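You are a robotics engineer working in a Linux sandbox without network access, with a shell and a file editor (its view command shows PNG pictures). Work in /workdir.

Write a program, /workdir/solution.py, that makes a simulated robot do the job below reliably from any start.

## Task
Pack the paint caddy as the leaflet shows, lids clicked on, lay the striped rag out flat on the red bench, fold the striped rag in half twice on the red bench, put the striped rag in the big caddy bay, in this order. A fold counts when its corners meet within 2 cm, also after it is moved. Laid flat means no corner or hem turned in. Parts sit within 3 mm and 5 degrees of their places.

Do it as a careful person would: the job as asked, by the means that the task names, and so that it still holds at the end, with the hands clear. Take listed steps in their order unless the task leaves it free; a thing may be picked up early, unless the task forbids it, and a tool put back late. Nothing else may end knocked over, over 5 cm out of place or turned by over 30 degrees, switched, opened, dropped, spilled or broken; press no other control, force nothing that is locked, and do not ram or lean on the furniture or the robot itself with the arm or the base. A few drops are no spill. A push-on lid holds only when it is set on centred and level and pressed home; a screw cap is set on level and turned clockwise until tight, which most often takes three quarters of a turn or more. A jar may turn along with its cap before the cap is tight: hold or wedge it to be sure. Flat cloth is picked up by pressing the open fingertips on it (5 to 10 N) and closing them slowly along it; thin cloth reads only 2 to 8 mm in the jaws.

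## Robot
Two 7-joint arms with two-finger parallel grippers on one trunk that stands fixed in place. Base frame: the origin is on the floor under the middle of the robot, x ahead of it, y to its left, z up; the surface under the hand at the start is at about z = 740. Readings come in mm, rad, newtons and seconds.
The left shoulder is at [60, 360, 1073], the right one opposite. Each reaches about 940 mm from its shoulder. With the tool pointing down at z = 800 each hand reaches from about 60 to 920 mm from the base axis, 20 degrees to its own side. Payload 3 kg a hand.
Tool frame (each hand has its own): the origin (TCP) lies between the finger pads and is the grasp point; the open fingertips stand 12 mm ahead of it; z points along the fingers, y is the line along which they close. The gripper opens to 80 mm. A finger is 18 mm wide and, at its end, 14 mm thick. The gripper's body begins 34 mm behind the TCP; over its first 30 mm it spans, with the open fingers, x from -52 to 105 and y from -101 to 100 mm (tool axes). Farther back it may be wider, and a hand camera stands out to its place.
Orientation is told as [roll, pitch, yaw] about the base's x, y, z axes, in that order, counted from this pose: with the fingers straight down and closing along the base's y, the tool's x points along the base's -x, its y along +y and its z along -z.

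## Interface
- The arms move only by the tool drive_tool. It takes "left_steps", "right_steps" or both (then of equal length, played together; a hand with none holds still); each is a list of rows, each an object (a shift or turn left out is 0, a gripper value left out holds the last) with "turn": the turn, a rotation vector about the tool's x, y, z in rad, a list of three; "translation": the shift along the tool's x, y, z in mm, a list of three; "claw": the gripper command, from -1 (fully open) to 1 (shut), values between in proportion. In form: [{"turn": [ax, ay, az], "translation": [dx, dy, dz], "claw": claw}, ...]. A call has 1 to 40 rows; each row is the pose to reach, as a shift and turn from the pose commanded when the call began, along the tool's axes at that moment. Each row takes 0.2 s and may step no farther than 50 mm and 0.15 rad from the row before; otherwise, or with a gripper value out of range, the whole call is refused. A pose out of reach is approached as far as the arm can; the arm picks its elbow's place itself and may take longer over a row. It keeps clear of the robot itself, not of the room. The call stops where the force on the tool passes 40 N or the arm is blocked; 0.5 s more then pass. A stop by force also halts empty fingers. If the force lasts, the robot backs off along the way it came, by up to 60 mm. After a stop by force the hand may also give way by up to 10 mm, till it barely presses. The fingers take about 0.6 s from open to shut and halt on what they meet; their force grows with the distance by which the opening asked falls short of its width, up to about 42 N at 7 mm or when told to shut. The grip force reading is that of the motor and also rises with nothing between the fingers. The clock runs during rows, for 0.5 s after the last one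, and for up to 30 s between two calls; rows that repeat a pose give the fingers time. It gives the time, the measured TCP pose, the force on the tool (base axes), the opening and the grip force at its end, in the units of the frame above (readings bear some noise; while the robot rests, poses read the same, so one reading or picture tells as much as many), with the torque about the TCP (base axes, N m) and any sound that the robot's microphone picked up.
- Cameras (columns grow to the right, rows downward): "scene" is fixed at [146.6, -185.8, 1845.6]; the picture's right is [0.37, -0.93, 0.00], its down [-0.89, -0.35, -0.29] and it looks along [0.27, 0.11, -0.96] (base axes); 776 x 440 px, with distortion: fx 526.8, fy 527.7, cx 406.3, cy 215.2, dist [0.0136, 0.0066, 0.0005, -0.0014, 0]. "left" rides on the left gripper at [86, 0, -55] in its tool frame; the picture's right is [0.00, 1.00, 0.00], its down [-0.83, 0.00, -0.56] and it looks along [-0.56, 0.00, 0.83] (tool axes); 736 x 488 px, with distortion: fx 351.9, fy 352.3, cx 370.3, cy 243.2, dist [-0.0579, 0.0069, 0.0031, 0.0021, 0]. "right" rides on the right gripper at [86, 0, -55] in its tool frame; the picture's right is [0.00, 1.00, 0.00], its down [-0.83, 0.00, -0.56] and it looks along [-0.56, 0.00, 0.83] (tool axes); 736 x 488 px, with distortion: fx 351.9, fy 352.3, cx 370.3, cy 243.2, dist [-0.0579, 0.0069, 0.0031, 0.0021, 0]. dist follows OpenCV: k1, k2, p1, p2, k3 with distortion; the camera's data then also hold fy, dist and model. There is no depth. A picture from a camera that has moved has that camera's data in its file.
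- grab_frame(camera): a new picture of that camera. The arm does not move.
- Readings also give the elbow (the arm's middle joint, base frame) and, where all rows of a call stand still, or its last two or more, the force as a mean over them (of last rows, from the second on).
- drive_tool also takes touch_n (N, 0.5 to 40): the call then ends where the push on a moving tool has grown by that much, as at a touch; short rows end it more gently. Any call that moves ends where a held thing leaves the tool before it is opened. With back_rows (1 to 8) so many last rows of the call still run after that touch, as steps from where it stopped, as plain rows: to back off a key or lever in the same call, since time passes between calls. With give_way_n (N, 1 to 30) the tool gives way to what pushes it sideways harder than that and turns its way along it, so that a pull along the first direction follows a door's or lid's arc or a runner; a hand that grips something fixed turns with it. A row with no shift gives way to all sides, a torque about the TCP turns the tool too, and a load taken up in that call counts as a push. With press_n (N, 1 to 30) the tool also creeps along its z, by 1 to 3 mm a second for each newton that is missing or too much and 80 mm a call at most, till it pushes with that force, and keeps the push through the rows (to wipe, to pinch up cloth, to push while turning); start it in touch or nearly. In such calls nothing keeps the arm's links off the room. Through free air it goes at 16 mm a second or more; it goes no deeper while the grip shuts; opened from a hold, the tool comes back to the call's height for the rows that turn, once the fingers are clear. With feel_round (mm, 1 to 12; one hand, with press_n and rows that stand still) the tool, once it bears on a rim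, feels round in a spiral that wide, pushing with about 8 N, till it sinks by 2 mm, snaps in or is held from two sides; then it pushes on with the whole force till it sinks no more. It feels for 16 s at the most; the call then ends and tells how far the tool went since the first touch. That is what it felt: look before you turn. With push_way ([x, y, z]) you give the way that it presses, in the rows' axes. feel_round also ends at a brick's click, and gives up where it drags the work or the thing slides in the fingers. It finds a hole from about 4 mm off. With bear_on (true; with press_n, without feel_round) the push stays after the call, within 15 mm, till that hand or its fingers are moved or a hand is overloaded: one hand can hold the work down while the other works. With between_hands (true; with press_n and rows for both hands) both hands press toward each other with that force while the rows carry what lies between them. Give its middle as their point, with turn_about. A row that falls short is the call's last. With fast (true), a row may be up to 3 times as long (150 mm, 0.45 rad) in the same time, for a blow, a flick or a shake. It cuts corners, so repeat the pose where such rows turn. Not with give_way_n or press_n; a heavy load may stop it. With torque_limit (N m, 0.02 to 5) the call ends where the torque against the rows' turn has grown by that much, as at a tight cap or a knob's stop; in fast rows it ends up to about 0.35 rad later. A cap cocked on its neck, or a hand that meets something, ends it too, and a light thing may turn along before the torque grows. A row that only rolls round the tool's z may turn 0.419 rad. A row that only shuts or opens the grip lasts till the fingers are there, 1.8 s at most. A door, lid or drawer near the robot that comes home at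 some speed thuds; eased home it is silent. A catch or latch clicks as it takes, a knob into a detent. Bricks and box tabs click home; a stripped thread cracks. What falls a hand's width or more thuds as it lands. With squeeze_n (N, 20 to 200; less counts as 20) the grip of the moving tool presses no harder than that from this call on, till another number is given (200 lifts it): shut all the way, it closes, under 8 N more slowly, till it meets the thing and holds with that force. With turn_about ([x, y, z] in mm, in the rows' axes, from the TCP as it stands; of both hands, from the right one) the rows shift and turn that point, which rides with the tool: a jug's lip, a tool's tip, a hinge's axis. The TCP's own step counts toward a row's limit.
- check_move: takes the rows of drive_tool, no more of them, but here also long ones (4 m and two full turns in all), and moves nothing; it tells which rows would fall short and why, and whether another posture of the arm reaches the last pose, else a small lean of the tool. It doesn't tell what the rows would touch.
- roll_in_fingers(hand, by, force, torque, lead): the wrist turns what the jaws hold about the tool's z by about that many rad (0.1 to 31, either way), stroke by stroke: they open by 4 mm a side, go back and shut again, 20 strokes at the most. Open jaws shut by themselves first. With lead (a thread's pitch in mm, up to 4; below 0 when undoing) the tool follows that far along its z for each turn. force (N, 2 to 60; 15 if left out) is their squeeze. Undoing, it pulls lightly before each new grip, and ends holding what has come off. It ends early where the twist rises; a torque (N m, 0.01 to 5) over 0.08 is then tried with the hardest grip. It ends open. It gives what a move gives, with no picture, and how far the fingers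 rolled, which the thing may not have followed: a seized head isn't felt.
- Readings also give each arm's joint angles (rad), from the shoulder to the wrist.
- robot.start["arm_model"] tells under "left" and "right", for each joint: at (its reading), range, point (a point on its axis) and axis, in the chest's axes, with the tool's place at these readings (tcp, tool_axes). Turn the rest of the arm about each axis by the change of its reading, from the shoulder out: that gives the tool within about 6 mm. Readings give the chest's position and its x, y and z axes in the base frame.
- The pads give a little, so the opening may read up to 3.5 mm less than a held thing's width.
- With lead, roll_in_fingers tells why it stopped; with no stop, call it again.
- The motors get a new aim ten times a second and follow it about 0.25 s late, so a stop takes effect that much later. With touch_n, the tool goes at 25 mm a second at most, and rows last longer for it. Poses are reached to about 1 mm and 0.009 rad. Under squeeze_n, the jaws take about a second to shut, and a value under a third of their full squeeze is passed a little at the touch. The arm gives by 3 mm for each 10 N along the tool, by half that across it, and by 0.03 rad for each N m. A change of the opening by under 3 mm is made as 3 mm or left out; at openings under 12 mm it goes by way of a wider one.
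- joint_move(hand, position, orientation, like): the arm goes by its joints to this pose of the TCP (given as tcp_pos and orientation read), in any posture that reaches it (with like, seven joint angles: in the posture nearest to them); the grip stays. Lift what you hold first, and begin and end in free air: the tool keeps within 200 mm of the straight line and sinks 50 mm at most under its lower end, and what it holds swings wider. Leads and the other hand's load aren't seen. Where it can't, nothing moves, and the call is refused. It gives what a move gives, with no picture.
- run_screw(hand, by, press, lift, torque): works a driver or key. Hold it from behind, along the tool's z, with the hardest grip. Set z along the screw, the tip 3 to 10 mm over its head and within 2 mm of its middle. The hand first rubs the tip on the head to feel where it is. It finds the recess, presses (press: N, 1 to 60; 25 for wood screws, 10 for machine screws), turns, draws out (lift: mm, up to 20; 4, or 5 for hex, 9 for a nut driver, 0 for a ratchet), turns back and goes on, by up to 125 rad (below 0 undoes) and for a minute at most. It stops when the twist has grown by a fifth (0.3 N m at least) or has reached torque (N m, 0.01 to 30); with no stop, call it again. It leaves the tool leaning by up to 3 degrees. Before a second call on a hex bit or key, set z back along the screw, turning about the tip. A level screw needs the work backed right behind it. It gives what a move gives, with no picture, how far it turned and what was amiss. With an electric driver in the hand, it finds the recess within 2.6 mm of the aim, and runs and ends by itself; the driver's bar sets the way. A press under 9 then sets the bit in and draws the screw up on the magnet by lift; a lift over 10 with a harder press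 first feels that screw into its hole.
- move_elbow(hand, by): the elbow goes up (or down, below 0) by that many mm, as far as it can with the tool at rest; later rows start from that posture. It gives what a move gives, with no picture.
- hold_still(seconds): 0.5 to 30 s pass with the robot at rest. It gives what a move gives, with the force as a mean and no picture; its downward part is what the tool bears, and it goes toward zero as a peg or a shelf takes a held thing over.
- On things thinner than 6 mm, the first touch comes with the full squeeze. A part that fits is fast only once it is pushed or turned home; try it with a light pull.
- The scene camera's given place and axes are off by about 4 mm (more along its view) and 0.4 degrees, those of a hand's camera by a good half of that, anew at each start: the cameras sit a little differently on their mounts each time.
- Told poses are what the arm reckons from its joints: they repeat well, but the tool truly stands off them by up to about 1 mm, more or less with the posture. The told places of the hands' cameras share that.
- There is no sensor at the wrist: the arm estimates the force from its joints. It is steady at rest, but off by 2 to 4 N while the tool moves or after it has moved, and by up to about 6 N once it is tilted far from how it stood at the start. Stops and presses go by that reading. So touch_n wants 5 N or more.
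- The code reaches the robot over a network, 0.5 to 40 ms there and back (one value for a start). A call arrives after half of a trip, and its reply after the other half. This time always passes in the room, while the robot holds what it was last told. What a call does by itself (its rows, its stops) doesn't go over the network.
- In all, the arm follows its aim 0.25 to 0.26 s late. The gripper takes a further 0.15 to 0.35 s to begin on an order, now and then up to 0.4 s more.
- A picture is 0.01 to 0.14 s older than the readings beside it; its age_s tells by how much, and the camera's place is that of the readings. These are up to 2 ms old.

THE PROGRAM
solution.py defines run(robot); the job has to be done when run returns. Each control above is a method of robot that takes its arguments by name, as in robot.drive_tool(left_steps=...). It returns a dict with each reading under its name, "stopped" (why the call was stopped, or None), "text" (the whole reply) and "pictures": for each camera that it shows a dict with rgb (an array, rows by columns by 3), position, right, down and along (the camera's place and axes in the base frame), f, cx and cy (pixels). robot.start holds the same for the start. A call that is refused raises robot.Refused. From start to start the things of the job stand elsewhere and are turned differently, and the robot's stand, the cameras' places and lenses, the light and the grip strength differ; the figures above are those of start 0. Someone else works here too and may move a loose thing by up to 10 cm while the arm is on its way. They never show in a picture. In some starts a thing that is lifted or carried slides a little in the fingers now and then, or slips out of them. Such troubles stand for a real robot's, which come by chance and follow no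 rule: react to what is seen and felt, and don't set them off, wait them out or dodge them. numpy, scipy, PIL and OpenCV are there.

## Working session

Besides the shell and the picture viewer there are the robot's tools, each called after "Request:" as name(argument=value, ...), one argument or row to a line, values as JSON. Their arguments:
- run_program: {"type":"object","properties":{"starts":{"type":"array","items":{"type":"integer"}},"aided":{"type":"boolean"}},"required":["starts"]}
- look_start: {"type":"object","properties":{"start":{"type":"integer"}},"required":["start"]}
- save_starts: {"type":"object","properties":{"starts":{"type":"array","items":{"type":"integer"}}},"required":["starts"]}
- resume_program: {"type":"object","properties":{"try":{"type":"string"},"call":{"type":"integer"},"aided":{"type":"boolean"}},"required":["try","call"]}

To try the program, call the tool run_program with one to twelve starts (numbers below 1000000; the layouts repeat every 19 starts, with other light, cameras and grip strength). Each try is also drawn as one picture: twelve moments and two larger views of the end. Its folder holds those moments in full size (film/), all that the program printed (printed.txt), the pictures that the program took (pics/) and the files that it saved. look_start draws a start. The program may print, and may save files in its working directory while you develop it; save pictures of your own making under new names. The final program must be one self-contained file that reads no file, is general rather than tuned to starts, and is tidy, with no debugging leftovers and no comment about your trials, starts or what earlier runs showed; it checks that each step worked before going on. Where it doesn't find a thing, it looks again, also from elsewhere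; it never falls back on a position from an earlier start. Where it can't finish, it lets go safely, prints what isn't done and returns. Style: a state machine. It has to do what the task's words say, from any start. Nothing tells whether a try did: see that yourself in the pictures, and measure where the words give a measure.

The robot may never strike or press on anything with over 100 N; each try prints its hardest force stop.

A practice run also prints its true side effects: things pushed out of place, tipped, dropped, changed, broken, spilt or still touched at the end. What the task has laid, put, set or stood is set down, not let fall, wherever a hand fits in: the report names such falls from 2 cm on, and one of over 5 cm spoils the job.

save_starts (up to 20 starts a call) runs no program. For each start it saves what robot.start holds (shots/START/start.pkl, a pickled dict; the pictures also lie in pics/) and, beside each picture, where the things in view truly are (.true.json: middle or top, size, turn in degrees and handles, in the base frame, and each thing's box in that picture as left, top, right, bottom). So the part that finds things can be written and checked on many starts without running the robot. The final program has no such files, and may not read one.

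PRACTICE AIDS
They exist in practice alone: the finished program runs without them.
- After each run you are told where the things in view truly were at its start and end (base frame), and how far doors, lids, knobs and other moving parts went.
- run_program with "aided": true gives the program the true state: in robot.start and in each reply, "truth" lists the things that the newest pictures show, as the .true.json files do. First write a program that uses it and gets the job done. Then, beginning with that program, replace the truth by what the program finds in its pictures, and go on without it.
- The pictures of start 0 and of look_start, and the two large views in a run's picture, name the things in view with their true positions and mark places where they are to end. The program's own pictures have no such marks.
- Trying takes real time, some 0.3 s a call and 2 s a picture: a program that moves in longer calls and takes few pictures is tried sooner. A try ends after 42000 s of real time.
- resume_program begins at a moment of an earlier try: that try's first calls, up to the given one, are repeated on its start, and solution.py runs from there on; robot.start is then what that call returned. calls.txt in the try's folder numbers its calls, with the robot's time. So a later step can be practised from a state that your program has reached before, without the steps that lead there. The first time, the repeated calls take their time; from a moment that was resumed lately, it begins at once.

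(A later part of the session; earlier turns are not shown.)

Request:
run_program(
  starts=[95,96,97,98,100,102,104,105,107,109,111,113],
  aided=true,
)

```text
start 95: the program ran to its end; ended at 685 s after 458 calls; force stops 1, the hardest at 52 N; side effects: none; picture: runs/033_start95/film.png
truly, at the start (base frame, mm): green sample pot middle [530.0, 365.0, 771.0], turned 177.0 degrees; blue sample pot middle [410.0, 213.0, 771.0], turned 136.0 degrees; yellow sample pot middle [537.0, 227.0, 771.0], turned -88.0 degrees; orange sample pot middle [442.0, 364.0, 771.0], turned -26.0 degrees; sash brush middle [500.0, -127.0, 748.0], turned 77.0 degrees; green pot lid middle [286.0, 137.0, 747.0], turned -69.0 degrees; blue pot lid middle [383.0, -31.0, 747.0], turned -178.0 degrees; yellow pot lid middle [326.0, 266.0, 747.0], turned -95.0 degrees; orange pot lid middle [244.0, -14.0, 747.0], turned 51.0 degrees; striped rag middle [531.0, 46.0, 756.0], its own corners [[411.0, 56.0, 741.0], [493.0, 109.0, 742.0], [686.0, 87.0, 741.0], [578.0, -31.0, 777.0]], 23% lying open; red bench top [570.0, -75.0, 740.0], turned -90.0 degrees; big caddy bay top [415.0, -281.0, 746.0], turned -90.0 degrees; paint caddy middle [415.0, -350.0, 758.0], turned -90.0 degrees; leaflet middle [774.0, -325.0, 873.0], turned -88.0 degrees
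truly, at the end (base frame, mm): green sample pot middle [313.0, -425.0, 777.0], turned -116.0 degrees; blue sample pot middle [380.0, -423.0, 777.0], turned 137.0 degrees; yellow sample pot middle [449.0, -424.0, 777.0], turned -88.0 degrees; orange sample pot middle [516.0, -424.0, 777.0], turned -26.0 degrees; sash brush middle [417.0, -489.0, 768.0], turned -89.0 degrees; green pot lid middle [313.0, -425.0, 806.0], turned -69.0 degrees; blue pot lid middle [380.0, -423.0, 806.0], turned 126.0 degrees; yellow pot lid middle [449.0, -424.0, 806.0], turned -132.0 degrees; orange pot lid middle [516.0, -424.0, 806.0], turned 50.0 degrees; striped rag middle [416.0, -284.0, 751.0], its own corners [[520.0, -216.0, 749.0], [511.0, -201.0, 757.0], [523.0, -220.0, 750.0], [516.0, -214.0, 747.0]], 26% lying open; red bench top [570.0, -75.0, 740.0], turned -90.0 degrees; big caddy bay top [415.0, -281.0, 746.0], turned -90.0 degrees; paint caddy middle [415.0, -350.0, 758.0], turned -90.0 degrees; leaflet middle [774.0, -325.0, 873.0], turned -88.0 degrees

start 96: the program ran to its end; ended at 490 s after 335 calls; force stops 0; side effects: none; picture: runs/033_start96/film.png
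truly, at the start (base frame, mm): green sample pot middle [631.0, 400.0, 771.0], turned -92.0 degrees; blue sample pot middle [524.0, 255.0, 771.0], turned -157.0 degrees; yellow sample pot middle [427.0, 444.0, 771.0], turned 98.0 degrees; orange sample pot middle [537.0, 433.0, 771.0], turned 160.0 degrees; sash brush middle [528.0, -28.0, 748.0], turned -82.0 degrees; green pot lid middle [311.0, 297.0, 747.0], turned -93.0 degrees; blue pot lid middle [353.0, 16.0, 747.0], turned 166.0 degrees; yellow pot lid middle [422.0, 313.0, 747.0], turned 36.0 degrees; orange pot lid middle [395.0, 158.0, 747.0], turned 141.0 degrees; striped rag middle [640.0, 79.0, 759.0], its own corners [[523.0, 75.0, 741.0], [598.0, 146.0, 741.0], [760.0, 135.0, 741.0], [674.0, -33.0, 741.0]], 25% lying open; red bench top [620.0, -25.0, 740.0], turned -90.0 degrees; big caddy bay top [465.0, -231.0, 746.0], turned -90.0 degrees; leaflet middle [794.0, -333.0, 873.0], turned -100.0 degrees; paint caddy middle [465.0, -300.0, 758.0], turned -90.0 degrees
truly, at the end (base frame, mm): green sample pot middle [362.0, -374.0, 777.0], turned -87.0 degrees; blue sample pot middle [432.0, -374.0, 777.0], turned -156.0 degrees; yellow sample pot middle [500.0, -374.0, 777.0], turned 99.0 degrees; orange sample pot middle [566.0, -375.0, 777.0], turned 160.0 degrees; sash brush middle [528.0, -28.0, 748.0], turned -82.0 degrees; green pot lid middle [362.0, -374.0, 806.0], turned -79.0 degrees; blue pot lid middle [484.0, -223.0, 753.0], turned 163.0 degrees; yellow pot lid middle [422.0, 313.0, 747.0], turned 36.0 degrees; orange pot lid middle [395.0, 158.0, 747.0], turned 141.0 degrees; striped rag middle [640.0, 79.0, 759.0], its own corners [[523.0, 75.0, 741.0], [598.0, 146.0, 741.0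], [760.0, 135.0, 741.0], [674.0, -33.0, 741.0]], 25% lying open; red bench top [620.0, -25.0, 740.0], turned -90.0 degrees; big caddy bay top [465.0, -231.0, 746.0], turned -90.0 degrees; leaflet middle [794.0, -333.0, 873.0], turned -100.0 degrees

start 97: the program ran to its end; ended at 622 s after 452 calls; force stops 0; side effects: none; picture: runs/033_start97/film.png
truly, at the start (base frame, mm): green sample pot middle [553.0, 485.0, 771.0], turned -116.0 degrees; blue sample pot middle [442.0, 314.0, 771.0], turned 169.0 degrees; yellow sample pot middle [570.0, 288.0, 771.0], turned -168.0 degrees; orange sample pot middle [464.0, 459.0, 771.0], turned -19.0 degrees; sash brush middle [495.0, 10.0, 748.0], turned -112.0 degrees; green pot lid middle [351.0, 315.0, 747.0], turned 71.0 degrees; blue pot lid middle [330.0, 97.0, 747.0], turned 6.0 degrees; yellow pot lid middle [344.0, 529.0, 747.0], turned 48.0 degrees; orange pot lid middle [370.0, 209.0, 747.0], turned -10.0 degrees; striped rag middle [627.0, 158.0, 759.0], its own corners [[521.0, 162.0, 741.0], [625.0, 206.0, 741.0], [793.0, 192.0, 741.0], [614.0, 206.0, 794.0]], 23% lying open; red bench top [620.0, 25.0, 740.0], turned -90.0 degrees; big caddy bay top [465.0, -181.0, 746.0], turned -90.0 degrees; paint caddy middle [465.0, -250.0, 758.0], turned -90.0 degrees; leaflet middle [796.0, -240.0, 873.0], turned -98.0 degrees
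truly, at the end (base frame, mm): green sample pot middle [363.0, -324.0, 777.0], turned -117.0 degrees; blue sample pot middle [430.0, -323.0, 777.0], turned 170.0 degrees; yellow sample pot middle [501.0, -324.0, 777.0], turned -169.0 degrees; orange sample pot middle [568.0, -323.0, 777.0], turned -13.0 degrees; sash brush middle [466.0, -387.0, 768.0], turned -90.0 degrees; green pot lid middle [363.0, -324.0, 806.0], turned 72.0 degrees; blue pot lid middle [430.0, -323.0, 806.0], turned 4.0 degrees; yellow pot lid middle [501.0, -324.0, 806.0], turned 53.0 degrees; orange pot lid middle [568.0, -323.0, 806.0], turned -8.0 degrees; striped rag middle [458.0, -181.0, 752.0], its own corners [[558.0, -97.0, 750.0], [552.0, -98.0, 749.0], [559.0, -100.0, 747.0], [529.0, -109.0, 753.0]], 24% lying open; red bench top [620.0, 25.0, 740.0], turned -90.0 degrees; big caddy bay top [465.0, -180.0, 746.0], turned -90.0 degrees; paint caddy middle [465.0, -249.0, 758.0], turned -90.0 degrees; leaflet middle [796.0, -240.0, 873.0], turned -98.0 degrees

start 98: the program ran to its end; ended at 612 s after 416 calls; force stops 0; side effects: none; picture: runs/033_start98/film.png
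truly, at the start (base frame, mm): green sample pot middle [781.0, 149.0, 771.0], turned 31.0 degrees; blue sample pot middle [662.0, 273.0, 771.0], turned 81.0 degrees; yellow sample pot middle [461.0, 351.0, 771.0], turned 9.0 degrees; orange sample pot middle [683.0, 396.0, 771.0], turned 23.0 degrees; sash brush middle [480.0, -120.0, 748.0], turned -95.0 degrees; green pot lid middle [471.0, 227.0, 747.0], turned -72.0 degrees; blue pot lid middle [413.0, 7.0, 747.0], turned 142.0 degrees; yellow pot lid middle [369.0, 367.0, 747.0], turned -109.0 degrees; orange pot lid middle [376.0, 132.0, 747.0], turned -89.0 degrees; striped rag middle [654.0, 35.0, 754.0], its own corners [[534.0, 38.0, 741.0], [630.0, 97.0, 741.0], [784.0, 94.0, 741.0], [808.0, -44.0, 745.0]], 28% lying open; red bench top [670.0, -75.0, 740.0], turned -90.0 degrees; big caddy bay top [515.0, -281.0, 746.0], turned -90.0 degrees; leaflet middle [845.0, -353.0, 873.0], turned -98.0 degrees; paint caddy middle [515.0, -350.0, 758.0], turned -90.0 degrees
truly, at the end (base frame, mm): green sample pot middle [413.0, -424.0, 777.0], turned 32.0 degrees; blue sample pot middle [481.0, -423.0, 777.0], turned 79.0 degrees; yellow sample pot middle [550.0, -425.0, 777.0], turned 9.0 degrees; orange sample pot middle [618.0, -426.0, 777.0], turned 21.0 degrees; sash brush middle [516.0, -488.0, 768.0], turned -90.0 degrees; green pot lid middle [413.0, -424.0, 806.0], turned -72.0 degrees; blue pot lid middle [481.0, -423.0, 806.0], turned 141.0 degrees; yellow pot lid middle [550.0, -425.0, 806.0], turned -108.0 degrees; orange pot lid middle [618.0, -426.0, 806.0], turned -88.0 degrees; striped rag middle [518.0, -284.0, 751.0], its own corners [[624.0, -229.0, 765.0], [621.0, -221.0, 747.0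], [623.0, -217.0, 748.0], [614.0, -218.0, 762.0]], 25% lying open; red bench top [670.0, -75.0, 740.0], turned -90.0 degrees; big caddy bay top [515.0, -281.0, 746.0], turned -90.0 degrees; paint caddy middle [515.0, -350.0, 758.0], turned -90.0 degrees; leaflet middle [845.0, -353.0, 873.0], turned -98.0 degrees

start 100: the program ran to its end; ended at 686 s after 465 calls; force stops 0; side effects: none; picture: runs/033_start100/film.png
truly, at the start (base frame, mm): green sample pot middle [407.0, 326.0, 771.0], turned -139.0 degrees; blue sample pot middle [515.0, 496.0, 771.0], turned -39.0 degrees; yellow sample pot middle [701.0, 390.0, 771.0], turned -10.0 degrees; orange sample pot middle [664.0, 276.0, 771.0], turned -111.0 degrees; sash brush middle [525.0, -55.0, 748.0], turned 75.0 degrees; green pot lid middle [538.0, 240.0, 747.0], turned -62.0 degrees; blue pot lid middle [489.0, 83.0, 747.0], turned 46.0 degrees; yellow pot lid middle [530.0, 371.0, 747.0], turned -18.0 degrees; orange pot lid middle [428.0, 214.0, 747.0], turned -62.0 degrees; striped rag middle [681.0, 96.0, 756.0], its own corners [[561.0, 106.0, 741.0], [642.0, 159.0, 742.0], [836.0, 137.0, 741.0], [728.0, 19.0, 777.0]], 23% lying open; red bench top [720.0, -25.0, 740.0], turned -90.0 degrees; big caddy bay top [565.0, -231.0, 746.0], turned -90.0 degrees; paint caddy middle [565.0, -300.0, 758.0], turned -90.0 degrees; leaflet middle [921.0, -228.0, 873.0], turned -97.0 degrees
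truly, at the end (base frame, mm): green sample pot middle [464.0, -382.0, 777.0], turned -140.0 degrees; blue sample pot middle [530.0, -382.0, 777.0], turned -37.0 degrees; yellow sample pot middle [598.0, -382.0, 777.0], turned -11.0 degrees; orange sample pot middle [668.0, -381.0, 777.0], turned -110.0 degrees; sash brush middle [565.0, -446.0, 768.0], turned -89.0 degrees; green pot lid middle [464.0, -382.0, 806.0], turned -51.0 degrees; blue pot lid middle [530.0, -382.0, 806.0], turned 47.0 degrees; yellow pot lid middle [598.0, -382.0, 806.0], turned -17.0 degrees; orange pot lid middle [668.0, -381.0, 806.0], turned -62.0 degrees; striped rag middle [566.0, -246.0, 750.0], its own corners [[670.0, -168.0, 749.0], [668.0, -178.0, 750.0], [671.0, -181.0, 747.0], [667.0, -178.0, 767.0]], 26% lying open; red bench top [720.0, -25.0, 740.0], turned -90.0 degrees; big caddy bay top [564.0, -239.0, 746.0], turned -90.0 degrees; paint caddy middle [565.0, -308.0, 758.0], turned -90.0 degrees; leaflet middle [921.0, -228.0, 873.0], turned -97.0 degrees

start 102: the program ran to its end; ended at 863 s after 585 calls; force stops 1, the hardest at 40 N; side effects: pc rag is still touched; picture: runs/033_start102/film.png
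truly, at the start (base frame, mm): green sample pot middle [508.0, 518.0, 771.0], turned 143.0 degrees; blue sample pot middle [616.0, 440.0, 771.0], turned 124.0 degrees; yellow sample pot middle [719.0, 365.0, 771.0], turned -20.0 degrees; orange sample pot middle [662.0, 254.0, 771.0], turned -140.0 degrees; sash brush middle [563.0, 48.0, 748.0], turned -96.0 degrees; green pot lid middle [397.0, 218.0, 747.0], turned 58.0 degrees; blue pot lid middle [437.0, 344.0, 747.0], turned 112.0 degrees; yellow pot lid middle [532.0, 331.0, 747.0], turned 39.0 degrees; orange pot lid middle [502.0, 224.0, 747.0], turned -139.0 degrees; striped rag middle [688.0, 162.0, 758.0], its own corners [[598.0, 166.0, 741.0], [647.0, 205.0, 741.0], [833.0, 207.0, 741.0], [650.0, 70.0, 741.0]], 26% lying open; red bench top [720.0, 25.0, 740.0], turned -90.0 degrees; big caddy bay top [565.0, -181.0, 746.0], turned -90.0 degrees; paint caddy middle [565.0, -250.0, 758.0], turned -90.0 degrees; leaflet middle [907.0, -219.0, 873.0], turned -102.0 degrees
truly, at the end (base frame, mm): green sample pot middle [463.0, -325.0, 777.0], turned 145.0 degrees; blue sample pot middle [531.0, -323.0, 777.0], turned 124.0 degrees; yellow sample pot middle [598.0, -324.0, 777.0], turned -22.0 degrees; orange sample pot middle [668.0, -324.0, 777.0], turned 150.0 degrees; sash brush middle [567.0, -388.0, 768.0], turned -88.0 degrees; green pot lid middle [463.0, -325.0, 806.0], turned 58.0 degrees; blue pot lid middle [531.0, -323.0, 806.0], turned 112.0 degrees; yellow pot lid middle [598.0, -324.0, 806.0], turned 39.0 degrees; orange pot lid middle [668.0, -324.0, 806.0], turned -139.0 degrees; striped rag middle [558.0, 346.0, 753.0], its own corners [[597.0, 159.0, 755.0], [537.0, 124.0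, 741.0], [616.0, 445.0, 744.0], [605.0, 575.0, 755.0]], 50% lying open; red bench top [720.0, 25.0, 740.0], turned -90.0 degrees; big caddy bay top [565.0, -180.0, 746.0], turned -90.0 degrees

start 104: the program ran to its end; ended at 559 s after 312 calls; force stops 0; side effects: none; picture: runs/033_start104/film.png
truly, at the start (base frame, mm): green sample pot middle [479.0, 191.0, 771.0], turned -9.0 degrees; blue sample pot middle [604.0, 316.0, 771.0], turned -62.0 degrees; yellow sample pot middle [380.0, 408.0, 771.0], turned -61.0 degrees; orange sample pot middle [456.0, 80.0, 771.0], turned 76.0 degrees; sash brush middle [486.0, -114.0, 748.0], turned -90.0 degrees; green pot lid middle [582.0, 219.0, 747.0], turned -164.0 degrees; blue pot lid middle [461.0, -21.0, 747.0], turned -41.0 degrees; yellow pot lid middle [524.0, 444.0, 747.0], turned -158.0 degrees; orange pot lid middle [459.0, 313.0, 747.0], turned 36.0 degrees; striped rag middle [631.0, 46.0, 756.0], its own corners [[511.0, 56.0, 741.0], [592.0, 109.0, 742.0], [786.0, 87.0, 741.0], [678.0, -31.0, 777.0]], 23% lying open; red bench top [670.0, -75.0, 740.0], turned -90.0 degrees; big caddy bay top [515.0, -281.0, 746.0], turned -90.0 degrees; paint caddy middle [515.0, -350.0, 758.0], turned -90.0 degrees; leaflet middle [778.0, -428.0, 873.0], turned -90.0 degrees
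truly, at the end (base frame, mm): green sample pot middle [412.0, -424.0, 777.0], turned -11.0 degrees; blue sample pot middle [481.0, -424.0, 777.0], turned -59.0 degrees; yellow sample pot middle [548.0, -424.0, 777.0], turned -59.0 degrees; orange sample pot middle [619.0, -426.0, 777.0], turned 77.0 degrees; sash brush middle [486.0, -114.0, 748.0], turned -90.0 degrees; green pot lid middle [412.0, -424.0, 806.0], turned -176.0 degrees; blue pot lid middle [481.0, -424.0, 806.0], turned -52.0 degrees; yellow pot lid middle [503.0, -269.0, 753.0], turned -157.0 degrees; orange pot lid middle [619.0, -426.0, 806.0], turned 25.0 degrees; striped rag middle [631.0, 46.0, 756.0], its own corners [[511.0, 56.0, 741.0], [592.0, 109.0, 742.0], [786.0, 87.0, 741.0], [678.0, -31.0, 777.0]], 23% lying open; red bench top [670.0, -75.0, 740.0], turned -90.0 degrees; big caddy bay top [515.0, -281.0, 746.0], turned -90.0 degrees; paint caddy middle [515.0, -350.0, 758.0], turned -90.0 degrees; leaflet middle [778.0, -428.0, 873.0], turned -90.0 degrees

start 105: the program ran to its end; ended at 895 s after 565 calls; force stops 3, the hardest at 60 N; side effects: none; picture: runs/033_start105/film.png
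truly, at the start (base frame, mm): green sample pot middle [347.0, 362.0, 771.0], turned -130.0 degrees; blue sample pot middle [376.0, 480.0, 771.0], turned 117.0 degrees; yellow sample pot middle [636.0, 238.0, 771.0], turned 118.0 degrees; orange sample pot middle [482.0, 471.0, 771.0], turned 11.0 degrees; sash brush middle [406.0, -22.0, 748.0], turned 115.0 degrees; green pot lid middle [337.0, 268.0, 747.0], turned -8.0 degrees; blue pot lid middle [379.0, 97.0, 747.0], turned 55.0 degrees; yellow pot lid middle [503.0, 225.0, 747.0], turned 122.0 degrees; orange pot lid middle [356.0, 186.0, 747.0], turned -83.0 degrees; striped rag middle [581.0, 96.0, 756.0], its own corners [[461.0, 106.0, 741.0], [543.0, 159.0, 742.0], [736.0, 137.0, 741.0], [628.0, 19.0, 777.0]], 23% lying open; red bench top [620.0, -25.0, 740.0], turned -90.0 degrees; big caddy bay top [465.0, -231.0, 746.0], turned -90.0 degrees; leaflet middle [755.0, -344.0, 873.0], turned -90.0 degrees; paint caddy middle [465.0, -300.0, 758.0], turned -90.0 degrees
truly, at the end (base frame, mm): green sample pot middle [363.0, -373.0, 777.0], turned -130.0 degrees; blue sample pot middle [431.0, -372.0, 777.0], turned 117.0 degrees; yellow sample pot middle [499.0, -373.0, 777.0], turned 118.0 degrees; orange sample pot middle [567.0, -373.0, 777.0], turned 11.0 degrees; sash brush middle [466.0, -436.0, 768.0], turned -90.0 degrees; green pot lid middle [363.0, -373.0, 806.0], turned 4.0 degrees; blue pot lid middle [431.0, -372.0, 806.0], turned 79.0 degrees; yellow pot lid middle [499.0, -373.0, 806.0], turned 178.0 degrees; orange pot lid middle [567.0, -373.0, 806.0], turned -83.0 degrees; striped rag middle [443.0, 394.0, 755.0], its own corners [[484.0, 520.0, 747.0], [524.0, 305.0, 749.0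], [549.0, 333.0, 750.0], [489.0, 539.0, 767.0]], 29% lying open; red bench top [620.0, -25.0, 740.0], turned -90.0 degrees; big caddy bay top [465.0, -229.0, 746.0], turned -90.0 degrees

start 107: the program ran to its end; ended at 672 s after 464 calls; force stops 1, the hardest at 40 N; side effects: none; picture: runs/033_start107/film.png
truly, at the start (base frame, mm): green sample pot middle [500.0, 158.0, 771.0], turned -104.0 degrees; blue sample pot middle [618.0, 233.0, 771.0], turned 66.0 degrees; yellow sample pot middle [598.0, 116.0, 771.0], turned -61.0 degrees; orange sample pot middle [497.0, 266.0, 771.0], turned -168.0 degrees; sash brush middle [562.0, -145.0, 748.0], turned -86.0 degrees; green pot lid middle [463.0, 66.0, 747.0], turned -178.0 degrees; blue pot lid middle [382.0, -3.0, 747.0], turned -178.0 degrees; yellow pot lid middle [382.0, 168.0, 747.0], turned -109.0 degrees; orange pot lid middle [391.0, 294.0, 747.0], turned -88.0 degrees; striped rag middle [616.0, -42.0, 755.0], its own corners [[494.0, -19.0, 741.0], [579.0, 28.0, 741.0], [743.0, 23.0, 741.0], [742.0, -171.0, 741.0]], 29% lying open; red bench top [670.0, -125.0, 740.0], turned -90.0 degrees; big caddy bay top [515.0, -331.0, 746.0], turned -90.0 degrees; paint caddy middle [515.0, -400.0, 758.0], turned -90.0 degrees; leaflet middle [852.0, -313.0, 873.0], turned -94.0 degrees
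truly, at the end (base frame, mm): green sample pot middle [413.0, -474.0, 777.0], turned -104.0 degrees; blue sample pot middle [481.0, -473.0, 777.0], turned 65.0 degrees; yellow sample pot middle [551.0, -475.0, 777.0], turned -60.0 degrees; orange sample pot middle [619.0, -475.0, 777.0], turned -168.0 degrees; sash brush middle [516.0, -538.0, 768.0], turned -90.0 degrees; green pot lid middle [413.0, -474.0, 806.0], turned -149.0 degrees; blue pot lid middle [481.0, -473.0, 806.0], turned -180.0 degrees; yellow pot lid middle [551.0, -475.0, 806.0], turned -98.0 degrees; orange pot lid middle [619.0, -475.0, 806.0], turned 0.0 degrees; striped rag middle [512.0, -328.0, 751.0], its own corners [[615.0, -264.0, 762.0], [613.0, -255.0, 748.0], [612.0, -251.0, 750.0], [604.0, -246.0, 750.0]], 25% lying open; red bench top [670.0, -125.0, 740.0], turned -90.0 degrees; big caddy bay top [515.0, -330.0, 746.0], turned -90.0 degrees; paint caddy middle [515.0, -399.0, 758.0], turned -90.0 degrees; leaflet middle [852.0, -313.0, 873.0], turned -94.0 degrees

start 109: the program ran to its end; ended at 870 s after 581 calls; force stops 1, the hardest at 43 N; side effects: none; picture: runs/033_start109/film.png
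truly, at the start (base frame, mm): green sample pot middle [765.0, 358.0, 771.0], turned 48.0 degrees; blue sample pot middle [401.0, 142.0, 771.0], turned 3.0 degrees; yellow sample pot middle [485.0, 227.0, 771.0], turned -152.0 degrees; orange sample pot middle [407.0, 424.0, 771.0], turned -97.0 degrees; sash brush middle [474.0, -41.0, 748.0], turned -179.0 degrees; green pot lid middle [392.0, 244.0, 747.0], turned -120.0 degrees; blue pot lid middle [655.0, 274.0, 747.0], turned 152.0 degrees; yellow pot lid middle [625.0, 414.0, 747.0], turned 149.0 degrees; orange pot lid middle [403.0, -78.0, 747.0], turned -96.0 degrees; striped rag middle [631.0, 46.0, 756.0], its own corners [[511.0, 56.0, 741.0], [592.0, 109.0, 742.0], [786.0, 87.0, 741.0], [678.0, -31.0, 777.0]], 23% lying open; red bench top [670.0, -75.0, 740.0], turned -90.0 degrees; big caddy bay top [515.0, -281.0, 746.0], turned -90.0 degrees; paint caddy middle [515.0, -350.0, 758.0], turned -90.0 degrees; leaflet middle [841.0, -385.0, 873.0], turned -98.0 degrees
truly, at the end (base frame, mm): green sample pot middle [414.0, -424.0, 777.0], turned 48.0 degrees; blue sample pot middle [482.0, -422.0, 777.0], turned 3.0 degrees; yellow sample pot middle [550.0, -424.0, 777.0], turned -152.0 degrees; orange sample pot middle [616.0, -423.0, 777.0], turned -98.0 degrees; sash brush middle [516.0, -487.0, 768.0], turned -89.0 degrees; green pot lid middle [414.0, -424.0, 806.0], turned -124.0 degrees; blue pot lid middle [482.0, -422.0, 806.0], turned 152.0 degrees; yellow pot lid middle [550.0, -424.0, 806.0], turned 150.0 degrees; orange pot lid middle [616.0, -423.0, 806.0], turned -100.0 degrees; striped rag middle [588.0, 201.0, 742.0], its own corners [[421.0, -1.0, 749.0], [710.0, -26.0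, 747.0], [754.0, 404.0, 745.0], [470.0, 428.0, 755.0]], 99% lying open; red bench top [670.0, -75.0, 740.0], turned -90.0 degrees; big caddy bay top [516.0, -279.0, 746.0], turned -90.0 degrees; paint caddy middle [515.0, -348.0, 758.0], turned -90.0 degrees; leaflet middle [841.0, -385.0, 873.0], turned -98.0 degrees

start 111: the program ran to its end; ended at 966 s after 641 calls; force stops 0; side effects: none; picture: runs/033_start111/film.png
truly, at the start (base frame, mm): green sample pot middle [728.0, 128.0, 771.0], turned 36.0 degrees; blue sample pot middle [487.0, 106.0, 771.0], turned -89.0 degrees; yellow sample pot middle [514.0, 263.0, 771.0], turned -94.0 degrees; orange sample pot middle [611.0, 190.0, 771.0], turned 124.0 degrees; sash brush middle [615.0, -186.0, 748.0], turned -84.0 degrees; green pot lid middle [428.0, 211.0, 747.0], turned -63.0 degrees; blue pot lid middle [530.0, -100.0, 747.0], turned 18.0 degrees; yellow pot lid middle [624.0, 292.0, 747.0], turned 100.0 degrees; orange pot lid middle [432.0, -90.0, 747.0], turned 167.0 degrees; striped rag middle [699.0, 21.0, 758.0], its own corners [[577.0, 34.0, 741.0], [664.0, 85.0, 741.0], [828.0, 89.0, 741.0], [697.0, 5.0, 786.0]], 22% lying open; red bench top [720.0, -125.0, 740.0], turned -90.0 degrees; big caddy bay top [565.0, -331.0, 746.0], turned -90.0 degrees; paint caddy middle [565.0, -400.0, 758.0], turned -90.0 degrees; leaflet middle [885.0, -395.0, 873.0], turned -99.0 degrees
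truly, at the end (base frame, mm): green sample pot middle [462.0, -474.0, 777.0], turned 35.0 degrees; blue sample pot middle [531.0, -473.0, 777.0], turned -88.0 degrees; yellow sample pot middle [600.0, -475.0, 777.0], turned -97.0 degrees; orange sample pot middle [669.0, -474.0, 777.0], turned 124.0 degrees; sash brush middle [565.0, -537.0, 768.0], turned -90.0 degrees; green pot lid middle [462.0, -474.0, 806.0], turned -63.0 degrees; blue pot lid middle [531.0, -473.0, 806.0], turned 22.0 degrees; yellow pot lid middle [600.0, -475.0, 806.0], turned 102.0 degrees; orange pot lid middle [669.0, -474.0, 806.0], turned 167.0 degrees; striped rag middle [493.0, 77.0, 745.0], its own corners [[430.0, 188.0, 743.0], [439.0, 188.0, 743.0], [445.0, 189.0, 743.0], [433.0, 178.0, 758.0]], 26% lying open; red bench top [720.0, -125.0, 740.0], turned -90.0 degrees; big caddy bay top [565.0, -330.0, 746.0], turned -90.0 degrees; paint caddy middle [565.0, -399.0, 758.0], turned -90.0 degrees; leaflet middle [885.0, -395.0, 873.0], turned -99.0 degrees

start 113: the program ran to its end; ended at 870 s after 548 calls; force stops 0; side effects: pc rag is still touched; picture: runs/033_start113/film.png
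truly, at the start (base frame, mm): green sample pot middle [717.0, 268.0, 771.0], turned -178.0 degrees; blue sample pot middle [455.0, 239.0, 771.0], turned -104.0 degrees; yellow sample pot middle [545.0, 361.0, 771.0], turned 13.0 degrees; orange sample pot middle [616.0, 250.0, 771.0], turned 42.0 degrees; sash brush middle [475.0, -72.0, 748.0], turned 98.0 degrees; green pot lid middle [362.0, 312.0, 747.0], turned -120.0 degrees; blue pot lid middle [414.0, 14.0, 747.0], turned -178.0 degrees; yellow pot lid middle [354.0, 456.0, 747.0], turned 116.0 degrees; orange pot lid middle [359.0, 151.0, 747.0], turned 138.0 degrees; striped rag middle [632.0, 85.0, 763.0], its own corners [[515.0, 104.0, 741.0], [597.0, 143.0, 741.0], [760.0, 134.0, 741.0], [642.0, 3.0, 741.0]], 21% lying open; red bench top [620.0, -25.0, 740.0], turned -90.0 degrees; big caddy bay top [465.0, -231.0, 746.0], turned -90.0 degrees; paint caddy middle [465.0, -300.0, 758.0], turned -90.0 degrees; leaflet middle [808.0, -256.0, 873.0], turned -97.0 degrees
truly, at the end (base frame, mm): striped rag middle [485.0, 232.0, 746.0], its own corners [[421.0, 7.0, 747.0], [607.0, 112.0, 741.0], [453.0, 495.0, 755.0], [512.0, 230.0, 747.0]], 43% lying open
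```

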